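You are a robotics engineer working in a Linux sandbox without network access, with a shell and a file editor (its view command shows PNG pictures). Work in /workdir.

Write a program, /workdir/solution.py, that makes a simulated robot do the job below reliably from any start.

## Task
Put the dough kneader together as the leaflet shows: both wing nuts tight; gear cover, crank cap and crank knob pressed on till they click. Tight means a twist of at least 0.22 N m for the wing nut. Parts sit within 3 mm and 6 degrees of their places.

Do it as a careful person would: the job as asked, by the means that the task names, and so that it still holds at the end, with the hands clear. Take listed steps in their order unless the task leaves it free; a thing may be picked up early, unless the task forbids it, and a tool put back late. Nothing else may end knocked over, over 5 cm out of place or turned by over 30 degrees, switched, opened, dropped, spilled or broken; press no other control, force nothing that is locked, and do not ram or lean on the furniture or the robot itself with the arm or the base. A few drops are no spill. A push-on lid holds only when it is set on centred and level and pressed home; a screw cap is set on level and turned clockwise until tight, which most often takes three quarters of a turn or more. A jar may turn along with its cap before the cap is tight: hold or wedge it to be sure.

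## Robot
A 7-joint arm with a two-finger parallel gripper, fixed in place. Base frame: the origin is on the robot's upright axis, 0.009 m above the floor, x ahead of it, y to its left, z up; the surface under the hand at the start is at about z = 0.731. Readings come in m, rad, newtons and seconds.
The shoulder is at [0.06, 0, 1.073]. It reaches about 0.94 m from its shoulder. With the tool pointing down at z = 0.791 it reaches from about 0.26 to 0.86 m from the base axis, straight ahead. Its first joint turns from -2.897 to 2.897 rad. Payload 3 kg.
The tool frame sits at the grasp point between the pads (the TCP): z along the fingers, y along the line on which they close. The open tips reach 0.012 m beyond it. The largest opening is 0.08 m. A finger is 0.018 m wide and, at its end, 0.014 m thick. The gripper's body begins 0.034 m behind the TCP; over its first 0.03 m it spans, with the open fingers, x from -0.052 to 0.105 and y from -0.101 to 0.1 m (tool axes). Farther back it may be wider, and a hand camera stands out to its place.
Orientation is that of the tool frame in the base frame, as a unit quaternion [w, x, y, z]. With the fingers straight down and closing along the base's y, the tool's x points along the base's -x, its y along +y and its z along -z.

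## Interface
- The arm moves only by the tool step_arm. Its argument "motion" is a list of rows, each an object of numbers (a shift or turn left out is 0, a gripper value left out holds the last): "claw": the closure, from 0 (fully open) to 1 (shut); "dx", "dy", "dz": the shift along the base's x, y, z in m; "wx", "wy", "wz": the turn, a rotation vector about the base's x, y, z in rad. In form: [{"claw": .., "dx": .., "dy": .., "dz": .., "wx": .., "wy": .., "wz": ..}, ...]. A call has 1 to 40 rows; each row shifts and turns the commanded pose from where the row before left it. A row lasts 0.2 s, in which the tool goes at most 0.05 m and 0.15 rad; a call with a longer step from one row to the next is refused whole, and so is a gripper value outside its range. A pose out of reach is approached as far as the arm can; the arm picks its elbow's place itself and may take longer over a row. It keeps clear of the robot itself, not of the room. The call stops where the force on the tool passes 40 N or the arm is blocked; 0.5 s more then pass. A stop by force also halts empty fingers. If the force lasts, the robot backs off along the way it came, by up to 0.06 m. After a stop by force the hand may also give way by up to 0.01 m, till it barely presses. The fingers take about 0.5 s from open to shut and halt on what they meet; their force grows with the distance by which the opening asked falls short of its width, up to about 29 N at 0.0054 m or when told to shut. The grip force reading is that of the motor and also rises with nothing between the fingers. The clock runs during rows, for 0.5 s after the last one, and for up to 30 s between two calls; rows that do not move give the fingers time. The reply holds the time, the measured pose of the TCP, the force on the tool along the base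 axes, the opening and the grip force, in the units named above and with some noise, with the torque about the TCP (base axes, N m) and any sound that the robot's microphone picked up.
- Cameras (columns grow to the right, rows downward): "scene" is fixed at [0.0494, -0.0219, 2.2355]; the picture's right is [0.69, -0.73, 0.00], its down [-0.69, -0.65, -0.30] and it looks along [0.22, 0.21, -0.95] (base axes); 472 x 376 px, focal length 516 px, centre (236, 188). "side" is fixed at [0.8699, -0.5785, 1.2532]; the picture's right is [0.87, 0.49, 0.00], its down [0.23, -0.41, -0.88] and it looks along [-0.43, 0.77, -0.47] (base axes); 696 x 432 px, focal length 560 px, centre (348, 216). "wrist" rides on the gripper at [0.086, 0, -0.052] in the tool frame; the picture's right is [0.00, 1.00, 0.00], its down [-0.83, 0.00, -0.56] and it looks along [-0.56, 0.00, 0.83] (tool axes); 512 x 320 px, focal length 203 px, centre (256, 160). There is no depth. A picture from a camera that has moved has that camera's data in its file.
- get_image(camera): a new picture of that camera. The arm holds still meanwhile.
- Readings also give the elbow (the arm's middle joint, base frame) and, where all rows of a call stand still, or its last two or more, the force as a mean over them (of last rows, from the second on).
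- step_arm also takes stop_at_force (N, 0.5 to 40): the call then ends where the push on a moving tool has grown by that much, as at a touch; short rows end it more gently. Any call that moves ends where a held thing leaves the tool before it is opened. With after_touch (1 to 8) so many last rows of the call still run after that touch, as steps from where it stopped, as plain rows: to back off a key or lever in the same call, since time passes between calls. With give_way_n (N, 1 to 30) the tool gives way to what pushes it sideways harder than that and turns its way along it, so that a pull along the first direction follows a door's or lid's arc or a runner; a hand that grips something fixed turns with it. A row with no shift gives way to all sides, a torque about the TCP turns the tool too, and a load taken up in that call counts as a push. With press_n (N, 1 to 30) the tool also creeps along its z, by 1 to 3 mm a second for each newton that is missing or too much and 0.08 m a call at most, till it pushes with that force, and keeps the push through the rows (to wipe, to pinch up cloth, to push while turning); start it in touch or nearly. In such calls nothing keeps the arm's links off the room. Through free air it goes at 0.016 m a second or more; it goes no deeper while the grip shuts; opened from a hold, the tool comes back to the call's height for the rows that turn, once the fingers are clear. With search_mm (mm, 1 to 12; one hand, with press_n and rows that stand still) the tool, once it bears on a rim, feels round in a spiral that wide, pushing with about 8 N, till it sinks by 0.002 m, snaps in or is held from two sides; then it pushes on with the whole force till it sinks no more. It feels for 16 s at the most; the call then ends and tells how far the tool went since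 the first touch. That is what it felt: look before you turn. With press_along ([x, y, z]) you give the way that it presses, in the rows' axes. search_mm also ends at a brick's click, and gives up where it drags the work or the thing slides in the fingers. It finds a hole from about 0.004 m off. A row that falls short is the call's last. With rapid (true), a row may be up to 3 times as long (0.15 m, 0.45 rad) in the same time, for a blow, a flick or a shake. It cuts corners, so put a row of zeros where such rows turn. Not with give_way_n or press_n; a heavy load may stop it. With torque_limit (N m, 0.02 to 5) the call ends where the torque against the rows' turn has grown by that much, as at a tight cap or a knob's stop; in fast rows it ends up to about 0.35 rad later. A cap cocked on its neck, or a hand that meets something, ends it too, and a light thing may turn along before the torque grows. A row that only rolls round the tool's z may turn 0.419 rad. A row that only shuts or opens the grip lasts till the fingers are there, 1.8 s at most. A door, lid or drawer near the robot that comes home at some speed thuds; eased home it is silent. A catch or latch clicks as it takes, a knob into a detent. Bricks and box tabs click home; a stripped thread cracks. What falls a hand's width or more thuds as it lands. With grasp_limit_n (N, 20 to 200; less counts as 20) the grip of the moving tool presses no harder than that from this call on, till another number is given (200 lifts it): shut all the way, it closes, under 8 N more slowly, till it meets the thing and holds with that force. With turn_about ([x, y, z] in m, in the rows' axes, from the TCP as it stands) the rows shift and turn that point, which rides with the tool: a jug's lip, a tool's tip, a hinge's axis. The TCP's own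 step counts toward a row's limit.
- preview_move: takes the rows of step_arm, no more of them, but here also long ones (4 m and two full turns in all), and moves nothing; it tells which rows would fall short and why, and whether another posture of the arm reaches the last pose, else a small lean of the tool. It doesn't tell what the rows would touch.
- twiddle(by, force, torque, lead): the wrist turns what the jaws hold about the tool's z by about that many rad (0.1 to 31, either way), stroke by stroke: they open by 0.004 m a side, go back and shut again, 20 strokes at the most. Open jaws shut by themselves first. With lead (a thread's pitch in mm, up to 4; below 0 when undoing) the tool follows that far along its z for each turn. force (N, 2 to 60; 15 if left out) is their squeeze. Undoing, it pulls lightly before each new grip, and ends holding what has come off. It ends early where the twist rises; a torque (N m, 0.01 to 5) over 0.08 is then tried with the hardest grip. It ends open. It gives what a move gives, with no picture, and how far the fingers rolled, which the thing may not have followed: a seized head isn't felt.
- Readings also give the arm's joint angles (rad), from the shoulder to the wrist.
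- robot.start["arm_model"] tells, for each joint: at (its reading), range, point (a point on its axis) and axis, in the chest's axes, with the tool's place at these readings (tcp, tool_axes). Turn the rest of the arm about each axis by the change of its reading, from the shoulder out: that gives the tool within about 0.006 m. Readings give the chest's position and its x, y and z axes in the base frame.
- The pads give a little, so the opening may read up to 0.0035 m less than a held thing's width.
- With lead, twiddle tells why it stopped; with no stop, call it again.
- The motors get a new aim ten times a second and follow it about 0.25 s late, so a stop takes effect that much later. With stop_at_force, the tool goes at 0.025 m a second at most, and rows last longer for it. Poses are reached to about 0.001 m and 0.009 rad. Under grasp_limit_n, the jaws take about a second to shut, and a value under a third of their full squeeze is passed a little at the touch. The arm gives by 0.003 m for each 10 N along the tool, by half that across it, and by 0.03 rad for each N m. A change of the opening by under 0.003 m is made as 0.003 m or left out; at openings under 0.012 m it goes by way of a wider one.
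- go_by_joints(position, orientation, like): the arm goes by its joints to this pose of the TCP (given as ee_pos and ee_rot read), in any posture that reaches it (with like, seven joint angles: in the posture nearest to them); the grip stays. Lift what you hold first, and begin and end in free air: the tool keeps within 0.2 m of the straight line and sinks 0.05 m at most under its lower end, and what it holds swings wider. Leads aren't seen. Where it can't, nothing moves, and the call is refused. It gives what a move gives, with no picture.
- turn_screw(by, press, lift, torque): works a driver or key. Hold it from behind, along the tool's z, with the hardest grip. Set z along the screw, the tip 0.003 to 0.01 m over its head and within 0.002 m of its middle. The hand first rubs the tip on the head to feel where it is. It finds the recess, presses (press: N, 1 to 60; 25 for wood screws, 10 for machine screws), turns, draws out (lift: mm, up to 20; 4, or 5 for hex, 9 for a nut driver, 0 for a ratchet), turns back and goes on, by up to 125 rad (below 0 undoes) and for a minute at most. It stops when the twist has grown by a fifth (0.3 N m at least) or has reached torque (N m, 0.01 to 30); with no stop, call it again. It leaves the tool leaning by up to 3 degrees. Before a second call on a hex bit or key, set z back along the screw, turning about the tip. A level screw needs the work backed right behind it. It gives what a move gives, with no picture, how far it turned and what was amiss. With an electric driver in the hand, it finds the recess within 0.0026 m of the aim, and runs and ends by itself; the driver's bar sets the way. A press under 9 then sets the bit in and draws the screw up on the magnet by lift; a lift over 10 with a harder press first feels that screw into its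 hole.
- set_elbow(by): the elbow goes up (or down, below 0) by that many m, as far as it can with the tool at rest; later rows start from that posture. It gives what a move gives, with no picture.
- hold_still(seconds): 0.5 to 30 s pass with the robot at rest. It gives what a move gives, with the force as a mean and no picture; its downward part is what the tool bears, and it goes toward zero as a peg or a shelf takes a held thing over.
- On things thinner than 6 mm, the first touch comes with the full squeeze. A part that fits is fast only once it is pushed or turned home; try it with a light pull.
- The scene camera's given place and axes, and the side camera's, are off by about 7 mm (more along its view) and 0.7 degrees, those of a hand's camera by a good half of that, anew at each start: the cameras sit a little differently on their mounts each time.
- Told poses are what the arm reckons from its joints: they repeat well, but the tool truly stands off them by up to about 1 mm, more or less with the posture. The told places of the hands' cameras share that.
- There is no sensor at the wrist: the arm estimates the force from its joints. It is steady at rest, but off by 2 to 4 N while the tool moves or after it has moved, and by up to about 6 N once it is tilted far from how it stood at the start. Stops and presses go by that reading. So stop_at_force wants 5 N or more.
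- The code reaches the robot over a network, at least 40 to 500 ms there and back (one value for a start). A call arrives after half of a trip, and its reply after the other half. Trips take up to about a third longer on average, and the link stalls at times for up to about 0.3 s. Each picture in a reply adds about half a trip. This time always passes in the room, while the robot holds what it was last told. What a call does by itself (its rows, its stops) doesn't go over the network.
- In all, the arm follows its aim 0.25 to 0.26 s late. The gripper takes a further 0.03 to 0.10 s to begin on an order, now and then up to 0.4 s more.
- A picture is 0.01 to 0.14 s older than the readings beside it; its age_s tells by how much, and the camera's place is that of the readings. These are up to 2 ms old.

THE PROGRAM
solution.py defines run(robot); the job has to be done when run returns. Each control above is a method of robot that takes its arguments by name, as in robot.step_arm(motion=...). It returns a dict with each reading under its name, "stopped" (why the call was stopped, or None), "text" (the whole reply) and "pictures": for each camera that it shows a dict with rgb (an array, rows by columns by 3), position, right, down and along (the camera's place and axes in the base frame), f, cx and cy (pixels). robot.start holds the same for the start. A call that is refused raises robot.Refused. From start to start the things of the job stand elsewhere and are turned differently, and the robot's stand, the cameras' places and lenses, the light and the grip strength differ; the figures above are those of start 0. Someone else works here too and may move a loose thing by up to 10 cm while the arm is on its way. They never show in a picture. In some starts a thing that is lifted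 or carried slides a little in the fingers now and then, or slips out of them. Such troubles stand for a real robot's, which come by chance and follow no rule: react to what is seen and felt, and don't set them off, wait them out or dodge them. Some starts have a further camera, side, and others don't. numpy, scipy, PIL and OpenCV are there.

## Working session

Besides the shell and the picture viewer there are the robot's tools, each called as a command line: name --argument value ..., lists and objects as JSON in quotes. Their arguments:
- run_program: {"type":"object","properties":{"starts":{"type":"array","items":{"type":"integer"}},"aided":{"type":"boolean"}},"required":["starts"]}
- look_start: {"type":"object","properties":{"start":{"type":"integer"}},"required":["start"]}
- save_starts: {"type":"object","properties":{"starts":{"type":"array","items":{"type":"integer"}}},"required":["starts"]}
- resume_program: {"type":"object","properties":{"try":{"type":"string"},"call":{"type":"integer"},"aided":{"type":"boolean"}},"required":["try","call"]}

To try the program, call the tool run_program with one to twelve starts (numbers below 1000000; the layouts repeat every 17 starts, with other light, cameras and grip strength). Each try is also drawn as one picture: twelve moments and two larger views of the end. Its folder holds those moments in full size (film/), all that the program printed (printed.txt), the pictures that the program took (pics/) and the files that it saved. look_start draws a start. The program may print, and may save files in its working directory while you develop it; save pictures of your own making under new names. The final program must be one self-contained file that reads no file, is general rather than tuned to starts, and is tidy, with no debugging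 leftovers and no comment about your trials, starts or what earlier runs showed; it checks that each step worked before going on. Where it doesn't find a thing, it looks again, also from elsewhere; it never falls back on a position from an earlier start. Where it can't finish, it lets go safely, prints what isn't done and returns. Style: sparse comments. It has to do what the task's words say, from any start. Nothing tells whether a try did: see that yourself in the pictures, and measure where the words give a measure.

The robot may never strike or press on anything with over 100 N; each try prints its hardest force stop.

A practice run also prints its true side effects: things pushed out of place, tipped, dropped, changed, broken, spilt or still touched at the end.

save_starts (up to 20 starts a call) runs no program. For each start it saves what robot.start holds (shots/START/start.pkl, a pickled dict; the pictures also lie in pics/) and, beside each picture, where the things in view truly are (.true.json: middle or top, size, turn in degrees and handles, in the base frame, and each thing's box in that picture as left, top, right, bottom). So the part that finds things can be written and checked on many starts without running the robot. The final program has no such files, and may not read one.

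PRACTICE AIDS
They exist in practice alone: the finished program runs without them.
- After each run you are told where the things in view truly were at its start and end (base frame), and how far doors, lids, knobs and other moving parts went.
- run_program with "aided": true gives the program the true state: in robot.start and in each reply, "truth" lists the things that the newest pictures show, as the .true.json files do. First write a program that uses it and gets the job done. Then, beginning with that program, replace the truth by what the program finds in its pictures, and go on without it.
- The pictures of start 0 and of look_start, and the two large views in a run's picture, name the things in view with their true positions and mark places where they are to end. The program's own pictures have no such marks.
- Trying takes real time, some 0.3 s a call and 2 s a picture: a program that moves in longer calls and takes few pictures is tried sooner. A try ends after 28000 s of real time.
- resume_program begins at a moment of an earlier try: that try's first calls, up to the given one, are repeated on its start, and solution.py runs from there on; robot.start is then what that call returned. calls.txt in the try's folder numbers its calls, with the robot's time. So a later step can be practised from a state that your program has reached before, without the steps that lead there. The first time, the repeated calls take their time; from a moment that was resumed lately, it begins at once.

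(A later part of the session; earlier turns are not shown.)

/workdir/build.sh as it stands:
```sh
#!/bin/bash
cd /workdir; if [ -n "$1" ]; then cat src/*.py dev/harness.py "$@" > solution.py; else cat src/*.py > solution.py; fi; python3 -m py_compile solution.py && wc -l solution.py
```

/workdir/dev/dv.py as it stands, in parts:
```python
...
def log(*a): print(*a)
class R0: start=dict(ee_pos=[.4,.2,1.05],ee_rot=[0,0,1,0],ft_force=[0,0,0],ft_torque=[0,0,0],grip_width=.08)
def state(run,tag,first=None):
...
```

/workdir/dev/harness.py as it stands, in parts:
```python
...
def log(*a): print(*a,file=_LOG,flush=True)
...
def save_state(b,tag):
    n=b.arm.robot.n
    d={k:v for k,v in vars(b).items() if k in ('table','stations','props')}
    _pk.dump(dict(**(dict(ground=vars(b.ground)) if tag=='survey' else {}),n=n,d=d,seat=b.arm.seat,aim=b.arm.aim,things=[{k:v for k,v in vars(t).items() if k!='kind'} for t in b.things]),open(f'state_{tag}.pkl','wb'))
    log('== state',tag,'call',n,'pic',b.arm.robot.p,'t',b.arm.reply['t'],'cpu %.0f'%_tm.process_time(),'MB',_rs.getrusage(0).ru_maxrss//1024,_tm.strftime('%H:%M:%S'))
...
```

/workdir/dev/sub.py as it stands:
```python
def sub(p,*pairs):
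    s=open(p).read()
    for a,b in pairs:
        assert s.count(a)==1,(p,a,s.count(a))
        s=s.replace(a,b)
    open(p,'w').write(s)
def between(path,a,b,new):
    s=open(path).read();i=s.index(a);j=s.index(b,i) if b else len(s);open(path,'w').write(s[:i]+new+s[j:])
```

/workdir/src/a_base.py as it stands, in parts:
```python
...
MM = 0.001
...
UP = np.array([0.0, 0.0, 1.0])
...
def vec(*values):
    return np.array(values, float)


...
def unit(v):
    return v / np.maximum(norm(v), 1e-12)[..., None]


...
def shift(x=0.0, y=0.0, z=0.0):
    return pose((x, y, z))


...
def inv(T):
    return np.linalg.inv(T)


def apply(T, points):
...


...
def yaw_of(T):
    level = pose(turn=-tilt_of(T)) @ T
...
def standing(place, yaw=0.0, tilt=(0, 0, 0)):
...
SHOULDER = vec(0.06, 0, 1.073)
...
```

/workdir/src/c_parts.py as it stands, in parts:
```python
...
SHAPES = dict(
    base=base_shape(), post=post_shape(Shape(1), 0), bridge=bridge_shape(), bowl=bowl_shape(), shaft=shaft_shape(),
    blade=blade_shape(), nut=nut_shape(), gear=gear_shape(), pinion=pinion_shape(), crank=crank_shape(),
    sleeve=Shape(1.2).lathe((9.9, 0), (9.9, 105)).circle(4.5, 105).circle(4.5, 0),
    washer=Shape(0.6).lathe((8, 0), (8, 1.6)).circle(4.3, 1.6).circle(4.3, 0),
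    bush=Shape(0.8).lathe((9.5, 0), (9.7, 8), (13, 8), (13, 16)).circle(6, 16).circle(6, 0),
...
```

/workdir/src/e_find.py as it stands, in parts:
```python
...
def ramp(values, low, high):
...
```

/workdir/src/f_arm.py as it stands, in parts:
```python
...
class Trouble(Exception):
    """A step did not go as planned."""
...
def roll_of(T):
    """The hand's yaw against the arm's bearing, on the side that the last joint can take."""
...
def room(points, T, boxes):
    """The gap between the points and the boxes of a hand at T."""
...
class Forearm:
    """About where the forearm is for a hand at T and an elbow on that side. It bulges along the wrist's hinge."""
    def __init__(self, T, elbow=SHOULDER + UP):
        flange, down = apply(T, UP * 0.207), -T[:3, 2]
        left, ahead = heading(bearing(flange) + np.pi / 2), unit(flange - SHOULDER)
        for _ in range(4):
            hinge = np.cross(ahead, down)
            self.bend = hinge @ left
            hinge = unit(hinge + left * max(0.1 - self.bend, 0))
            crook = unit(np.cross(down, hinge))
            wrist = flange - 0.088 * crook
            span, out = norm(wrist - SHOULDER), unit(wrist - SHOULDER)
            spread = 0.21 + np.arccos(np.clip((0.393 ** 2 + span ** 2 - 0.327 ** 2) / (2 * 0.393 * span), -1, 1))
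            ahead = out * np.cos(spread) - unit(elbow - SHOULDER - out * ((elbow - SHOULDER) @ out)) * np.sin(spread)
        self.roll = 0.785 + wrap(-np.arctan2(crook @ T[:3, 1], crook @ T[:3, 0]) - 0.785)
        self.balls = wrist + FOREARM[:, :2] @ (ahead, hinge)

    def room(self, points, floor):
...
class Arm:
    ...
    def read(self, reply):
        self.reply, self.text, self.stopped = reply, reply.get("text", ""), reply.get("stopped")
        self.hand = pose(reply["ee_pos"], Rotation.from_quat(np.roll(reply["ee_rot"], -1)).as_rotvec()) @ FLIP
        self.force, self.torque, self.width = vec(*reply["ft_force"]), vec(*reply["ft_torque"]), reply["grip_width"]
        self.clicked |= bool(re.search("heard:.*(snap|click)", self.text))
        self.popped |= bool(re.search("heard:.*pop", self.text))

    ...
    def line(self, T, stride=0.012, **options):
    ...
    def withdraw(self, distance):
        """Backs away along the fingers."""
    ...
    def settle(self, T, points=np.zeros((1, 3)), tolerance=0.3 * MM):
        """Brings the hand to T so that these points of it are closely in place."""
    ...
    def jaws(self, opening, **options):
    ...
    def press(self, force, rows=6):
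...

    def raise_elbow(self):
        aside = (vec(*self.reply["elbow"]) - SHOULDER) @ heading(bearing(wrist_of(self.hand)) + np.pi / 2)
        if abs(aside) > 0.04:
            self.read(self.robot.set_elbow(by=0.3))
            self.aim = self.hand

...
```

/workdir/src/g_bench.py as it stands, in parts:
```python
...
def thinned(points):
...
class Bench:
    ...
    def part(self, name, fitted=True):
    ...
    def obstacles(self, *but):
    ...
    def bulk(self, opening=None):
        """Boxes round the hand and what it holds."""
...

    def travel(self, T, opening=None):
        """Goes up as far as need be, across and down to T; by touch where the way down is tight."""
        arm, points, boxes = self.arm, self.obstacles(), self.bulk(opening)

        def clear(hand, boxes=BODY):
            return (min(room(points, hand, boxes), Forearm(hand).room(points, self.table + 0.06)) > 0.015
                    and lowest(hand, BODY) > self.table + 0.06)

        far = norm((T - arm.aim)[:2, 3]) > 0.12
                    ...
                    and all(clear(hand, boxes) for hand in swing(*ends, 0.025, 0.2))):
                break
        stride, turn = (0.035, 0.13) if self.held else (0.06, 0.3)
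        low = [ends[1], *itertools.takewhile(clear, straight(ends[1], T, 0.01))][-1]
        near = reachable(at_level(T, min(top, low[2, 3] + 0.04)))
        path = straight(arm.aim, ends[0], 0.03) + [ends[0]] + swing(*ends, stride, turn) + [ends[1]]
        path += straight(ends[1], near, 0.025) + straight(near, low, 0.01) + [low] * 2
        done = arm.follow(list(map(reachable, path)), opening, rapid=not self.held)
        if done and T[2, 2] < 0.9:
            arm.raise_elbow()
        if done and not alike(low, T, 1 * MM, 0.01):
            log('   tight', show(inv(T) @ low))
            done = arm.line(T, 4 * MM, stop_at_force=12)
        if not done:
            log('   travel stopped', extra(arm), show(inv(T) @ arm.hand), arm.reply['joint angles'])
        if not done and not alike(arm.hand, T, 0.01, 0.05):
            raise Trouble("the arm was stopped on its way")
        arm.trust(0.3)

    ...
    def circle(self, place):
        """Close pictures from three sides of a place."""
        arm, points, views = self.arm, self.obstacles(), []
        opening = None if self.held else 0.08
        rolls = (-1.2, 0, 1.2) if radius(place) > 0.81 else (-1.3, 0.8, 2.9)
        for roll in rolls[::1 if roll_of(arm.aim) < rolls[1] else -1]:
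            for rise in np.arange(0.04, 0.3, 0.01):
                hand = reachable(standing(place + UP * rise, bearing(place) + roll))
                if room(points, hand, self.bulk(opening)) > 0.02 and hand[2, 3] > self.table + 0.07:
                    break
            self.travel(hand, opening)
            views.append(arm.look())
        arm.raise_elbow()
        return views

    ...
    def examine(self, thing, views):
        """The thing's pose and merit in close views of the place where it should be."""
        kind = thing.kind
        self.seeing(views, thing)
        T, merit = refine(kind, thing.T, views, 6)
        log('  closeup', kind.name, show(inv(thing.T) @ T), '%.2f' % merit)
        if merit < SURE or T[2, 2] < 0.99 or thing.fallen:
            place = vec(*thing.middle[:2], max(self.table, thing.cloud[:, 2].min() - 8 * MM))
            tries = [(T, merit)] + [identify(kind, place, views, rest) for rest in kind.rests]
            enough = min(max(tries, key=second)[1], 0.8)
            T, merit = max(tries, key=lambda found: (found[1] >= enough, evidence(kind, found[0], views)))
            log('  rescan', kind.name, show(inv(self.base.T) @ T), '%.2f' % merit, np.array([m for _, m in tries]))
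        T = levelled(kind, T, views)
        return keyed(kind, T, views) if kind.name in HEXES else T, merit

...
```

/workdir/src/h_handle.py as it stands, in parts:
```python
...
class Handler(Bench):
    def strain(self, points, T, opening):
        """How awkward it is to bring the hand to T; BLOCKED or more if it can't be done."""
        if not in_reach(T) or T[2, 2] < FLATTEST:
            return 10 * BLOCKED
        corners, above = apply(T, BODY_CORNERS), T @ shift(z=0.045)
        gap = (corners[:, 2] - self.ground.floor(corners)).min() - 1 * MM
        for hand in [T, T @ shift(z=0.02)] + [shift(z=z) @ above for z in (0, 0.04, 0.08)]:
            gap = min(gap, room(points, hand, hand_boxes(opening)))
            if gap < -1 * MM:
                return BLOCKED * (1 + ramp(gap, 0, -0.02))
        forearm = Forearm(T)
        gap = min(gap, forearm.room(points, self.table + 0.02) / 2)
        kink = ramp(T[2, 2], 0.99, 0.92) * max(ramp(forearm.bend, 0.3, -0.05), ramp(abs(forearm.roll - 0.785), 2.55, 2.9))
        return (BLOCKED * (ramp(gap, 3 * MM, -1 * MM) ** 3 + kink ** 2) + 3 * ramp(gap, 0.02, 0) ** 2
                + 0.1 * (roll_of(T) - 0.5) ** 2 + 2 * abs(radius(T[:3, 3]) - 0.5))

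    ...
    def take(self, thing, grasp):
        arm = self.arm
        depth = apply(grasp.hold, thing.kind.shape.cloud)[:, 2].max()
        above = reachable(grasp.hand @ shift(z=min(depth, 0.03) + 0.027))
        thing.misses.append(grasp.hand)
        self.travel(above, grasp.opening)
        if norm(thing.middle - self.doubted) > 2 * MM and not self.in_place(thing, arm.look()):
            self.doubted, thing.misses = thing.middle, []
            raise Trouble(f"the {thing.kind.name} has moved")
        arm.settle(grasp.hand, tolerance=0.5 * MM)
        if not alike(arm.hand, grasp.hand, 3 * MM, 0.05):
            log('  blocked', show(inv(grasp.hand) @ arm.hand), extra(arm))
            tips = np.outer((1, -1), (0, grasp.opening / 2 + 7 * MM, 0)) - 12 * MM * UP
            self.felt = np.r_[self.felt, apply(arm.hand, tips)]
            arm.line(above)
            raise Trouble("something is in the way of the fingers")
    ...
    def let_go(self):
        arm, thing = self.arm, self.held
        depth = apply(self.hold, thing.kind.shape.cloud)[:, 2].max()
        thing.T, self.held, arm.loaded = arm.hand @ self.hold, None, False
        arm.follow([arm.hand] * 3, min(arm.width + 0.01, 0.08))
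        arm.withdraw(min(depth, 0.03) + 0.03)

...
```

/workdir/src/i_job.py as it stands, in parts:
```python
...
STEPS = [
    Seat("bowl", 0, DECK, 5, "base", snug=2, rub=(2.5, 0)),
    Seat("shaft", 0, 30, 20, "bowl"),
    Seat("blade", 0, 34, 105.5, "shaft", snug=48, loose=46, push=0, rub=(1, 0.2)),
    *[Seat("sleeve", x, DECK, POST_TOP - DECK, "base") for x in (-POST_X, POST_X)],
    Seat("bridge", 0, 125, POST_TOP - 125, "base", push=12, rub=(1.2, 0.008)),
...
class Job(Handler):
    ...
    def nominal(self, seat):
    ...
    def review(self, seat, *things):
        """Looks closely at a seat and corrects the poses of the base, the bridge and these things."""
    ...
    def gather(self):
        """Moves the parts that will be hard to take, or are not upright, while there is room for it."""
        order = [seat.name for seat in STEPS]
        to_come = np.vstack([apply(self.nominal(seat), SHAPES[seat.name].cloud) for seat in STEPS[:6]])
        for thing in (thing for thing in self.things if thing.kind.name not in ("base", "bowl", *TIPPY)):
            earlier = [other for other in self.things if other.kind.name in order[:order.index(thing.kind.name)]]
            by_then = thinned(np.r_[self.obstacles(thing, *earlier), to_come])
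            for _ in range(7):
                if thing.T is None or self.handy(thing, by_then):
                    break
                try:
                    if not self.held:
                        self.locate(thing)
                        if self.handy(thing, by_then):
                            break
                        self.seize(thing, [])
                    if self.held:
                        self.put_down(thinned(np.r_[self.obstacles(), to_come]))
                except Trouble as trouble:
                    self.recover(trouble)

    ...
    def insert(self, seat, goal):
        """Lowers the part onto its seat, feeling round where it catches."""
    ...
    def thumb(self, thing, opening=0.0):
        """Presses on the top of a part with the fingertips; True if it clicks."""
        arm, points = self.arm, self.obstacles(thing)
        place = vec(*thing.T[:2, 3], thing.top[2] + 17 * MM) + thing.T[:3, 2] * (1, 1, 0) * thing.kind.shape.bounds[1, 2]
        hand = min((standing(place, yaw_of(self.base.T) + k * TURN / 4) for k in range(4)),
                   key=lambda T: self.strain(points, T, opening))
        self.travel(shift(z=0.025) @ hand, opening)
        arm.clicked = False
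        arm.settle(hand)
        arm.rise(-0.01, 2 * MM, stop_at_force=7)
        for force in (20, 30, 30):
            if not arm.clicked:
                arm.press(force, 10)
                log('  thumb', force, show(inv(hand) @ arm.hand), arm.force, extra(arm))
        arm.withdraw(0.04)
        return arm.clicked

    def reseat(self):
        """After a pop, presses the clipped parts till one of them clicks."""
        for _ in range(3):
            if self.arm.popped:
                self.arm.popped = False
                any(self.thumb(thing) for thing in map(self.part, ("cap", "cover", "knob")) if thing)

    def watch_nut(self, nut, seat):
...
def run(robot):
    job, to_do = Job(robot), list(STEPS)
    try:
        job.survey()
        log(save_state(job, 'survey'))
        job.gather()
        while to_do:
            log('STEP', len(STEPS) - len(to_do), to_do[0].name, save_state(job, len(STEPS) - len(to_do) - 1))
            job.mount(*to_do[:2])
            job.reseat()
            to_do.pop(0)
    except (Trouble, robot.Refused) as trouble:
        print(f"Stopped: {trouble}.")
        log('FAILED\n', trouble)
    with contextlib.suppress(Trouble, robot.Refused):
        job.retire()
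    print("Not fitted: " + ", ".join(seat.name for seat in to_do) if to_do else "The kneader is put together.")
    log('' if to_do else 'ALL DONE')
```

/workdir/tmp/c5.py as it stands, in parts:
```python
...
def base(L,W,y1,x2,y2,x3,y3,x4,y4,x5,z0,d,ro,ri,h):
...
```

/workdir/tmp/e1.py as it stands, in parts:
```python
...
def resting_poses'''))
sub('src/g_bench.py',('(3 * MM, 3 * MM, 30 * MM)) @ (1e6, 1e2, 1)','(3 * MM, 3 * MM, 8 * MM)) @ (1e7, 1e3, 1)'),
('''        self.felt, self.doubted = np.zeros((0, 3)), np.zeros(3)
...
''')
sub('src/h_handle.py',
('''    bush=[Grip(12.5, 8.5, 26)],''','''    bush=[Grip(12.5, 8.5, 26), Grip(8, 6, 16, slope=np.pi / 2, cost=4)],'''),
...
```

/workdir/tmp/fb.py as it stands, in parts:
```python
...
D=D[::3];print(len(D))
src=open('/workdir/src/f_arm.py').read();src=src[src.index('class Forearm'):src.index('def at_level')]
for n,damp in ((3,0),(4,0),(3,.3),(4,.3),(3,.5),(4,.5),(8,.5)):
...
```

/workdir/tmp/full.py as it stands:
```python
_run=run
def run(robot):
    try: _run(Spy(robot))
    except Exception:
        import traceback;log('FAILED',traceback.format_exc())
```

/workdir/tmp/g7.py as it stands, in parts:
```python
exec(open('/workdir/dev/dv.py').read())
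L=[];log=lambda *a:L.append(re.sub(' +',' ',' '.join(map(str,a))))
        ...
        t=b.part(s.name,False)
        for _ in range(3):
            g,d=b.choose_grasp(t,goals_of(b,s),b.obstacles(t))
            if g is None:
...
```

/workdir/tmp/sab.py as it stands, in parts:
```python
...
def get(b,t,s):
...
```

```bash
cd /workdir && cat > tmp/ed.py <<'E'
import sys;sys.path.insert(0,'/workdir/dev')
from sub import *
sub('src/f_arm.py',
("        for _ in range(4):\n            hinge","        for _ in range(3):\n            hinge"),
("            ahead = out * np.cos(spread) - unit(elbow - SHOULDER - out * ((elbow - SHOULDER) @ out)) * np.sin(spread)\n",
 "            aside = unit(np.cross(out, np.cross(out, elbow - SHOULDER)))\n            ahead = unit(ahead / 2 + out * np.cos(spread) + aside * np.sin(spread))\n"),
('''        self.reply, self.text, self.stopped = reply, reply.get("text", ""), reply.get("stopped")
''','''        self.reply, self.text, self.stopped = reply, reply.get("text", ""), reply.get("stopped")
        self.elbow = vec(*reply["elbow"])
'''),
('''(vec(*self.reply["elbow"]) - SHOULDER)''','(self.elbow - SHOULDER)'),
('''    def raise_elbow(self):''','''    def ease(self):
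        if self.force[2] > 14:
            self.press(5)

    def raise_elbow(self):'''))
sub('src/g_bench.py',
('''    def travel(self, T, opening=None):''','''    def mind_forearm(self, points, T):
        """Makes sure that the forearm will be clear when the hand goes on to T."""
        if T[2, 2] < 0.9 or Forearm(T, self.arm.elbow).room(points, self.table) < 0.015:
            self.arm.raise_elbow()
        log('   forearm %.0f' % (1000 * Forearm(T, self.arm.elbow).room(points, self.table))) if Forearm(T, self.arm.elbow).room(points, self.table) < 0.03 else 0
        if Forearm(T, self.arm.elbow).room(points, self.table) < 4 * MM:
            raise Trouble("the forearm has no room")

    def travel(self, T, opening=None):'''),
('''            return (min(room(points, hand, boxes), Forearm(hand).room(points, self.table + 0.06)) > 0.015
''','''            return (room(points, hand, boxes) > 0.015 and Forearm(hand).room(points, self.table + 0.05) > 0.025
'''),
('''        if done and T[2, 2] < 0.9:
            arm.raise_elbow()
''','''        if done:
            self.mind_forearm(points, T)
'''),
('''                if room(points, hand, self.bulk(opening)) > 0.02 and hand[2, 3] > self.table + 0.07:
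''','''                if (room(points, hand, self.bulk(opening)) > 0.02 and hand[2, 3] > self.table + 0.07
                        and Forearm(hand).room(points, self.table) > 0.025):
'''),
('''            enough = min(max(tries, key=second)[1], 0.8)
''','''            best = max(tries, key=second)[1]
            enough = np.clip(0.8, best - 0.2, best)
'''))
sub('src/h_handle.py',
('''        gap = min(gap, forearm.room(points, self.table + 0.02) / 2)
''','''        leeway = forearm.room(points, self.table + 0.015)
        gap = min(gap, leeway / 2 - 3 * MM)
'''),
('''                + 0.1 * (roll_of(T) - 0.5) ** 2''','''                + 8 * ramp(leeway, 0.05, 0) ** 2 + 0.1 * (roll_of(T) - 0.5) ** 2'''),
('''        self.travel(above, grasp.opening)
''','''        self.travel(above, grasp.opening)
        self.mind_forearm(self.obstacles(), grasp.hand)
'''),
('''        arm, thing = self.arm, self.held
        depth''','''        arm, thing = self.arm, self.held
        arm.ease()
        depth'''))
sub('src/i_job.py',
('''        arm.withdraw(0.04)
        return arm.clicked
''','''        arm.ease()
        arm.withdraw(0.04)
        return arm.clicked

    def align_crank(self):
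        """Pressing turns the crank a little; the fingers close in on its knob to bring it back in line."""
        arm, knob, seat = self.arm, self.part("knob"), STEPS[-2]
        for _ in range(3):
            self.review(seat, knob)
            place = apply(self.nominal(seat), UP * 27 * MM)
            if abs(apply(inv(self.base.T), knob.middle)[1]) < 1.2 * MM:
                return
            hand = min((standing(place, yaw_of(self.base.T) + yaw) for yaw in (0, np.pi)),
                       key=lambda T: self.strain(self.obstacles(), T, 0.06))
            self.travel(shift(z=0.03) @ hand, 0.06)
            arm.settle(hand)
            for opening in (44, 39, 34, 30.5, 26.5, 50):
                arm.jaws(opening * MM)
            arm.withdraw(0.04)
'''),
('''        to_come = np.vstack([apply(self.nominal(seat), SHAPES[seat.name].cloud) for seat in STEPS[:6]])
''','''        to_come = [apply(self.nominal(seat), SHAPES[seat.name].cloud) for seat in STEPS]
'''),
('''            earlier = [other for other in self.things if other.kind.name in order[:order.index(thing.kind.name)]]
            by_then = thinned(np.r_[self.obstacles(thing, *earlier), to_come])
''','''            turn = order.index(thing.kind.name)
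            earlier = [other for other in self.things if other.kind.name in order[:turn]]
            by_then = thinned(np.vstack([self.obstacles(thing, *earlier)] + to_come[:turn]))
'''),
('thinned(np.r_[self.obstacles(), to_come])','thinned(np.vstack([self.obstacles()] + to_come))'),
('''            to_do.pop(0)
''','''            to_do.pop(0)
        log('STEP 19 align', save_state(job, 18))
        job.align_crank()
        job.reseat()
'''))
E
python3 tmp/ed.py && cat tmp/g7.py tmp/res.py tmp/sab.py tmp/sab1.py
```

```text
exec(open('/workdir/dev/dv.py').read())
L=[];log=lambda *a:L.append(re.sub(' +',' ',' '.join(map(str,a))))
RUNS=dict(zip([0,1,2,3,4,5,6,7,8,9,10,13],['026_start%d'%k for k in (17,18,19,20,21,22,23,24,25,26,27,30)]));RUNS.update({k:'025_start%d'%k for k in (11,12,14,15,16)})
def fresh(st):
    b=state(RUNS[st],'survey');g=b.ground;g.inland=depth_in(g.mess<8) if not g.inland.any() else g.inland;b.props=[];b.note_props();b.travel=b.arm.line=b.arm.follow=lambda *a,**k:0;return b
def down(b,t,g,points,say=True):
    b.held,b.hold=t,g.hold;b.arm.hand=g.hand;b.arm.width=g.width;X=b.free_spot(points);b.held=None;t.set_downs+=1
    if say: print('    ',L[-2][7:],'|',L[-1][:90])
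    r=max(t.kind.rests[t.kind.name in('dripper','rod'):],key=lambda r:-abs(norm(tilt_of(r))-norm(tilt_of(X))))
    t.T=standing(X[:3,3],yaw_of(X),unit(tilt_of(X))*norm(tilt_of(r)));t.T=b.grounded(t);return X
def goals_of(b,s): return [(shift(z=w.loose)@g,w.toll) for w in s.ways() for g in b.goals(s)[0]]
if __name__=='__main__':
  for st in eval(sys.argv[1]):
    b=fresh(st);print('##',st);t0=time.time()
    to_come=np.vstack([apply(b.nominal(s),SHAPES[s.name].cloud) for s in STEPS[:6]])
    for t in b.things:
        points=thinned(np.r_[b.obstacles(t),to_come])
        order=[s.name for s in STEPS]+['base'];then=thinned(np.r_[b.obstacles(t,*[o for o in b.things[1:] if o.kind.name in order[:order.index(t.kind.name)]]),to_come])
        for _ in range(4):
            if t.kind.name in ("base","bowl",*TIPPY) or b.handy(t,then): break
            g,_=b.choose_grasp(t,[],b.obstacles(t))
            if g is None:
                try: b.drag(t);print(t.kind.name,L[-1]);continue
                except Trouble as e: print('   NO GRASP',e,rel(b,t.T));break
            down(b,t,g,points)
    for s in STEPS:
        t=b.part(s.name,False)
        for _ in range(3):
            g,d=b.choose_grasp(t,goals_of(b,s),b.obstacles(t))
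            if g is None:
                try: b.drag(t);print(t.kind.name,L[-1]);continue
                except Trouble as e: print('   NO GRASP at step',e,rel(b,t.T));break
            if d:
                if float(L[-1].split()[2])>11: print('   dear',L[-1])
                break
            print('  via');down(b,t,g,b.obstacles(t))
        t.T,t.fitted=b.goals(s)[0][0],True
    print('  %.0fs'%(time.time()-t0),flush=True)
def run(robot):
    b=load_state(robot,'021_start4',12,'019_start4');log(list(robot.start));steps(b,13)
def ticket(tag):
    for k in range(99):
        try: _os.makedirs(f'/workdir/tmp/tickets/{tag}_{k}');return k
        except FileExistsError: pass
def get(b,t,s):
    for _ in range(6):
        try:
            if b.held: b.put_down(b.obstacles())
            return b.fetch(t,[(shift(z=w.loose)@g,w.toll) for w in s.ways() for g in b.goals(s)[0]])
        except Trouble as e: b.recover(e)
    raise Lost('gave up')
def sabotage(b,names,rng,limit):
    for i,n in enumerate(names):
        if b.arm.reply['t']>limit: break
        t=b.part(n,False);s=next(s for s in STEPS if s.name==n)
        log('STEP',i,n)
        try:
            get(b,t,s);a=b.arm
            way=unit((b.base.middle-t.middle)*(1,1,0))
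            a.rise(rng.uniform(.03,.1),.03)
            T=pose(way*.02)@a.aim@pose(turn=rng.normal(0,.1,3))
            a.line(reachable(T));a.loaded=False
            a.follow([reachable(pose(way*.012*k)@a.aim) for k in (1,2)],min(a.width+.012,.08))
            b.recover(Trouble('DROP'));t0=a.reply['t']
            get(b,t,s)
            log('TROUBLE none: RECOVERED in %.0f s'%(a.reply['t']-t0),show(b.hold))
            b.put_down(b.obstacles())
            if t.fallen: b.locate(t)
        except Trouble as e:
            log('TROUBLE FATAL',e)
            try: b.recover(Trouble('x'));b.retire()
            except Trouble: pass
        save_state(b,i)
def sab_run(robot,tag,plans,limit):
    try:
        k=ticket(tag);b=Job(Spy(robot));b.survey();save_state(b,'survey');b.gather();save_state(b,-1)
        sabotage(b,plans[k%len(plans)].split(),np.random.default_rng(k),limit)
    except Exception:
        import traceback;log('FAILED',traceback.format_exc())
def run(robot): sab_run(robot,'a',['washer nut cover cap','nut knob washer pinion','cover pinion nut crank','cap crank washer dripper','gear dripper nut knob','washer cover bush blade'],620)
```

```bash
cd /workdir && grep -l 'heard: pop' runs/*/log.txt; cat > tmp/ed.py <<'E'
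import sys;sys.path.insert(0,'/workdir/dev')
from sub import *
sub('dev/dv.py',("grip_width=.08)","grip_width=.08,elbow=[.06,0,2])"))
sub('tmp/g7.py',("to_come=np.vstack([apply(b.nominal(s),SHAPES[s.name].cloud) for s in STEPS[:6]])","to_come=[apply(b.nominal(s),SHAPES[s.name].cloud) for s in STEPS]"),
("thinned(np.r_[b.obstacles(t),to_come])","thinned(np.vstack([b.obstacles(t)]+to_come))"),
("then=thinned(np.r_[b.obstacles(t,*[o for o in b.things[1:] if o.kind.name in order[:order.index(t.kind.name)]]),to_come])","then=thinned(np.vstack([b.obstacles(t,*[o for o in b.things[1:] if o.kind.name in order[:order.index(t.kind.name)]])]+to_come[:order.index(t.kind.name)]))"))
sub('src/i_job.py',
('''                any(self.thumb(thing) for thing in map(self.part, ("cap", "cover", "knob")) if thing)
''','''                if not any(self.thumb(thing) for thing in map(self.part, ("cap", "cover", "knob")) if thing):
                    print("A pop was heard, but nothing clicked when pressed again.")
'''))
E
python3 tmp/ed.py; (timeout 560 python3 tmp/g7.py 0,1,2,3,4,5,6,7, > tmp/l1 2>&1 &  timeout 560 python3 tmp/g7.py 13,8,9,10,11,12,14,15,16 > tmp/l2 2>&1; wait); cat tmp/l1 tmp/l2 | cut -c1-190
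```

```text
runs/022_start4/log.txt
runs/025_start12/log.txt
## 0
     nut 32.5 [ 1.88 0.04 -20.94] yaw -71.1 tilt 8.0 cost 22.1 roll 1.81 lean 4 w 36 False |  spot [ 532.34 -139.41 -0.11] yaw 15.1 tilt 0.0 1.4 hand lean 8
     nut 47.4 [10.56 -0.03 -0.11] yaw 90.0 tilt 131.0 cost 7.6 roll 2.55 lean 1 w 36 False |  spot [188.36 246.43 9.3 ] yaw -104.9 tilt 90.9 4.3 hand lean 40
     nut 17.2 [ 6.94 -0. -13.3 ] yaw 90.0 tilt 61.8 cost 2.6 roll 1.65 lean 30 w 36 False |  spot [ 77.49 196.66 7.22] yaw 105.1 tilt 10.2 3.9 hand lean 52
  44s
## 1
     cap 10.3 [ 0. 0. -14.] yaw 14.5 tilt 0.0 cost 0.0 roll -0.18 lean 0 w 18 False |  spot [ 556.01 -139.64 0.32] yaw 57.6 tilt 0.0 1.4 hand lean 0
     nut 10.6 [ 0. 0. -14.] yaw -180.0 tilt 0.0 cost 0.0 roll -0.96 lean 0 w 16 False |  spot [-68.2 195.99 0.32] yaw -32.4 tilt 0.0 2.2 hand lean 0
  37s
## 2
     nut 14.6 [ 0. 0. -21.69] yaw 90.0 tilt 0.0 cost 4.4 roll 0.92 lean 0 w 36 False |  spot [532. -92. -0.] yaw 100.4 tilt 0.0 1.6 hand lean 0
     nut 10.8 [ -0. 0. -14.29] yaw 0.0 tilt 0.0 cost 0.6 roll 1.43 lean 0 w 16 False |  spot [-548. -92. -0.] yaw -169.6 tilt 0.0 2.6 hand lean 0
     pinion 13.2 [ -7.25 0. -32.05] yaw -45.0 tilt 15.0 cost 2.6 roll 0.56 lean 15 w 15 False |  spot [ 52. 220. -0.] yaw 100.4 tilt 0.0 2.5 hand lean 15
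  48s
## 3
     cover 15.4 [-17.51 0. -22.65] yaw -0.0 tilt 22.0 cost 3.3 roll 0.31 lean 22 w 58 False |  spot [ 535.37 -126.47 -0. ] yaw 107.8 tilt 0.0 2.6 hand lean 22
     crank 10.2 [ 0. 0. -14.5] yaw -180.0 tilt 0.0 cost 0.0 roll 1.57 lean 0 w 22 False |  spot [538.75 59.28 -0. ] yaw -102.2 tilt 0.0 5.6 hand lean 0
     nut 11.7 [ -0. 0. -20.] yaw -90.0 tilt 0.0 cost 1.0 roll 1.56 lean 0 w 36 False |  spot [-524. -116. -0.] yaw 47.8 tilt 0.0 9.1 hand lean 0
  30s
## 4
     cap 10.2 [ -0. 0. -14.] yaw 3.3 tilt 0.0 cost 0.0 roll -0.18 lean 0 w 18 False |  spot [507.96 -67.32 0.26] yaw 59.5 tilt 0.0 1.4 hand lean 0
  32s
## 5
     gear 15.8 [-10.57 -0. -21.28] yaw -45.0 tilt 22.0 cost 5.0 roll 0.25 lean 22 w 22 False |  spot [531.74 -91.51 0.49] yaw 31.8 tilt 0.0 1.7 hand lean 22
     cap 10.4 [ -0. 0. -14.] yaw 33.1 tilt 0.0 cost 0.0 roll -0.77 lean 0 w 18 False |  spot [-524.26 -92. 0.49] yaw -178.2 tilt 0.0 2.4 hand lean 0
  36s
## 6
     crank 10.2 [ -0. 0. -14.5] yaw -180.0 tilt 0.0 cost 0.0 roll -0.78 lean 0 w 22 False |  spot [558.8 -84.07 0. ] yaw -95.0 tilt 0.0 4.0 hand lean 0
     gear 18.3 [ 12.57 -0. -20.62] yaw -180.0 tilt 30.0 cost 6.4 roll 3.04 lean 30 w 22 False |  spot [-547.97 -115.93 0. ] yaw 55.0 tilt 0.0 9.4 hand lean 30
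  35s
## 7
     cap 10.2 [ 0. -0. -14.] yaw -17.3 tilt 0.0 cost 0.0 roll -0.40 lean 0 w 18 False |  spot [508.06 -67.39 0.17] yaw 42.3 tilt 0.0 1.3 hand lean 0
  29s
## 13
cover  drag [ 1.86 -11.06 50.33] yaw 91.8 tilt 41.7 [-22.35 -33.17 0. ] 208.2 roll 0.25 0.061907281632416655
cover  drag [11.72 -3.32 51.02] yaw 107.8 tilt 41.8 [-22.35 -33.17 0. ] 157.7 roll 0.52 0.09836830206911418
     nut 11.5 [ -0. 0. -20.] yaw -90.0 tilt 0.0 cost 1.0 roll 1.94 lean 0 w 36 False |  spot [-524. -92. -0.] yaw 93.5 tilt 0.0 2.1 hand lean 0
     nut 51.6 [19.48 -0. 0.99] yaw -108.9 tilt 120.0 cost 10.0 roll -1.16 lean 30 w 36 False |  spot [527.58 -85.33 8.11] yaw 14.6 tilt 91.3 4.7 hand lean 29
     nut 25.8 [ 6.99 0. -13.22] yaw -108.9 tilt 61.8 cost 11.2 roll 1.40 lean 30 w 36 False |  spot [530.73 -91.37 7.34] yaw 44.6 tilt 10.2 3.3 hand lean 52
     pinion 27.3 [-12.78 0. -33.39] yaw -45.0 tilt 35.0 cost 10.7 roll 0.15 lean 35 w 15 False |  spot [ 580. -140. -0.] yaw -56.5 tilt 0.0 10.5 hand lean 35
  via
     nut 12.2 [ -0. 0. -20.] yaw 90.0 tilt 0.0 cost 1.0 roll -1.56 lean 0 w 36 False |  spot [508. -68. -0.] yaw -176.5 tilt 0.0 1.6 hand lean 0
  48s
## 8
     gear 15.7 [-10.57 -0. -21.28] yaw -60.0 tilt 22.0 cost 5.0 roll 0.49 lean 22 w 22 False |  spot [ 531.92 -115.66 0.11] yaw 39.5 tilt 0.0 1.7 hand lean 22
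     nut 37.3 [ -0.05 -0.18 -22.37] yaw 108.9 tilt 0.0 cost 24.8 roll -1.00 lean 5 w 36 False |  spot [531.85 52.34 0.11] yaw -151.6 tilt 0.0 1.9 hand lean 0
  41s
## 9
     gear 21.6 [ 13.76 0. -20.01] yaw 165.0 tilt 35.0 cost 7.2 roll 3.02 lean 35 w 22 False |  spot [555.75 -20.23 0. ] yaw -75.2 tilt 0.0 3.2 hand lean 35
     nut 11.1 [ 0. -0. -20.] yaw 90.0 tilt 0.0 cost 1.0 roll -0.60 lean 0 w 36 False |  spot [507.79 51.8 0. ] yaw 134.8 tilt 0.0 8.9 hand lean 0
  32s
## 10
     gear 14.3 [ -8.76 0. -21.52] yaw -60.0 tilt 15.0 cost 3.6 roll 0.55 lean 15 w 22 False |  spot [532.01 -91.55 0.33] yaw 42.3 tilt 0.0 1.8 hand lean 15
     nut 10.4 [ 0. 0. -14.] yaw -0.0 tilt 0.0 cost 0.0 roll 1.71 lean 0 w 16 False |  spot [-68.12 196.19 0.33] yaw 132.3 tilt 0.0 2.5 hand lean 0
     nut 13.9 [ 0. 0. -21.37] yaw -90.0 tilt 0.0 cost 3.7 roll 1.26 lean 0 w 36 False |  spot [-548.03 -20.02 0.33] yaw 162.3 tilt 0.0 4.2 hand lean 0
  43s
## 11
     crank 11.1 [ 0. 0. -14.5] yaw -180.0 tilt 0.0 cost 0.0 roll -0.65 lean 0 w 22 False |  spot [550.92 -66.19 -0. ] yaw -126.2 tilt 0.0 1.9 hand lean 0
  35s
## 12
     cover 23.7 [ 33.85 -0. -41.38] yaw 180.0 tilt 22.0 cost 11.3 roll 0.78 lean 22 w 58 False |  spot [ 530.17 -104.77 0.44] yaw -80.3 tilt 0.0 3.3 hand lean 22
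  36s
## 14
     nut 11.3 [ 0. 0. -14.] yaw 0.0 tilt 0.0 cost 0.0 roll 1.43 lean 0 w 16 False |  spot [532.06 -91.21 0.12] yaw 60.0 tilt 0.0 1.4 hand lean 0
  33s
## 15
     crank 14.2 [ 4.92 0. -14.26] yaw 0.0 tilt 15.0 cost 2.6 roll 0.51 lean 15 w 22 False |  spot [517.52 -72.28 0.39] yaw 63.2 tilt 0.0 2.3 hand lean 15
     nut 12.9 [ 0.87 0. -14.22] yaw -180.0 tilt 8.0 cost 2.4 roll -0.10 lean 8 w 16 False |  spot [-524.06 -115.87 0.39] yaw 33.2 tilt 0.0 1.6 hand lean 8
  32s
## 16
     knob 10.3 [ -0. 0. -27.] yaw -49.7 tilt 0.0 cost 0.0 roll 1.74 lean 0 w 26 False |  spot [100. 196. 0.] yaw 59.5 tilt 0.0 1.5 hand lean 0
     cap 10.1 [ 0. 0. -14.] yaw 88.4 tilt 0.0 cost 0.0 roll -0.11 lean 0 w 18 False |  spot [ 508. -116. 0.] yaw 119.5 tilt 0.0 1.5 hand lean 0
     nut 11.4 [ 0. -0. -20.] yaw 90.0 tilt 0.0 cost 1.0 roll 0.21 lean 0 w 36 False |  spot [-20. 220. 0.] yaw 149.5 tilt 0.0 1.8 hand lean 0
  42s
```

```bash
cd /workdir && ./build.sh tmp/full.py && cp -r src bak/src_030
```

```text
2069 solution.py
```

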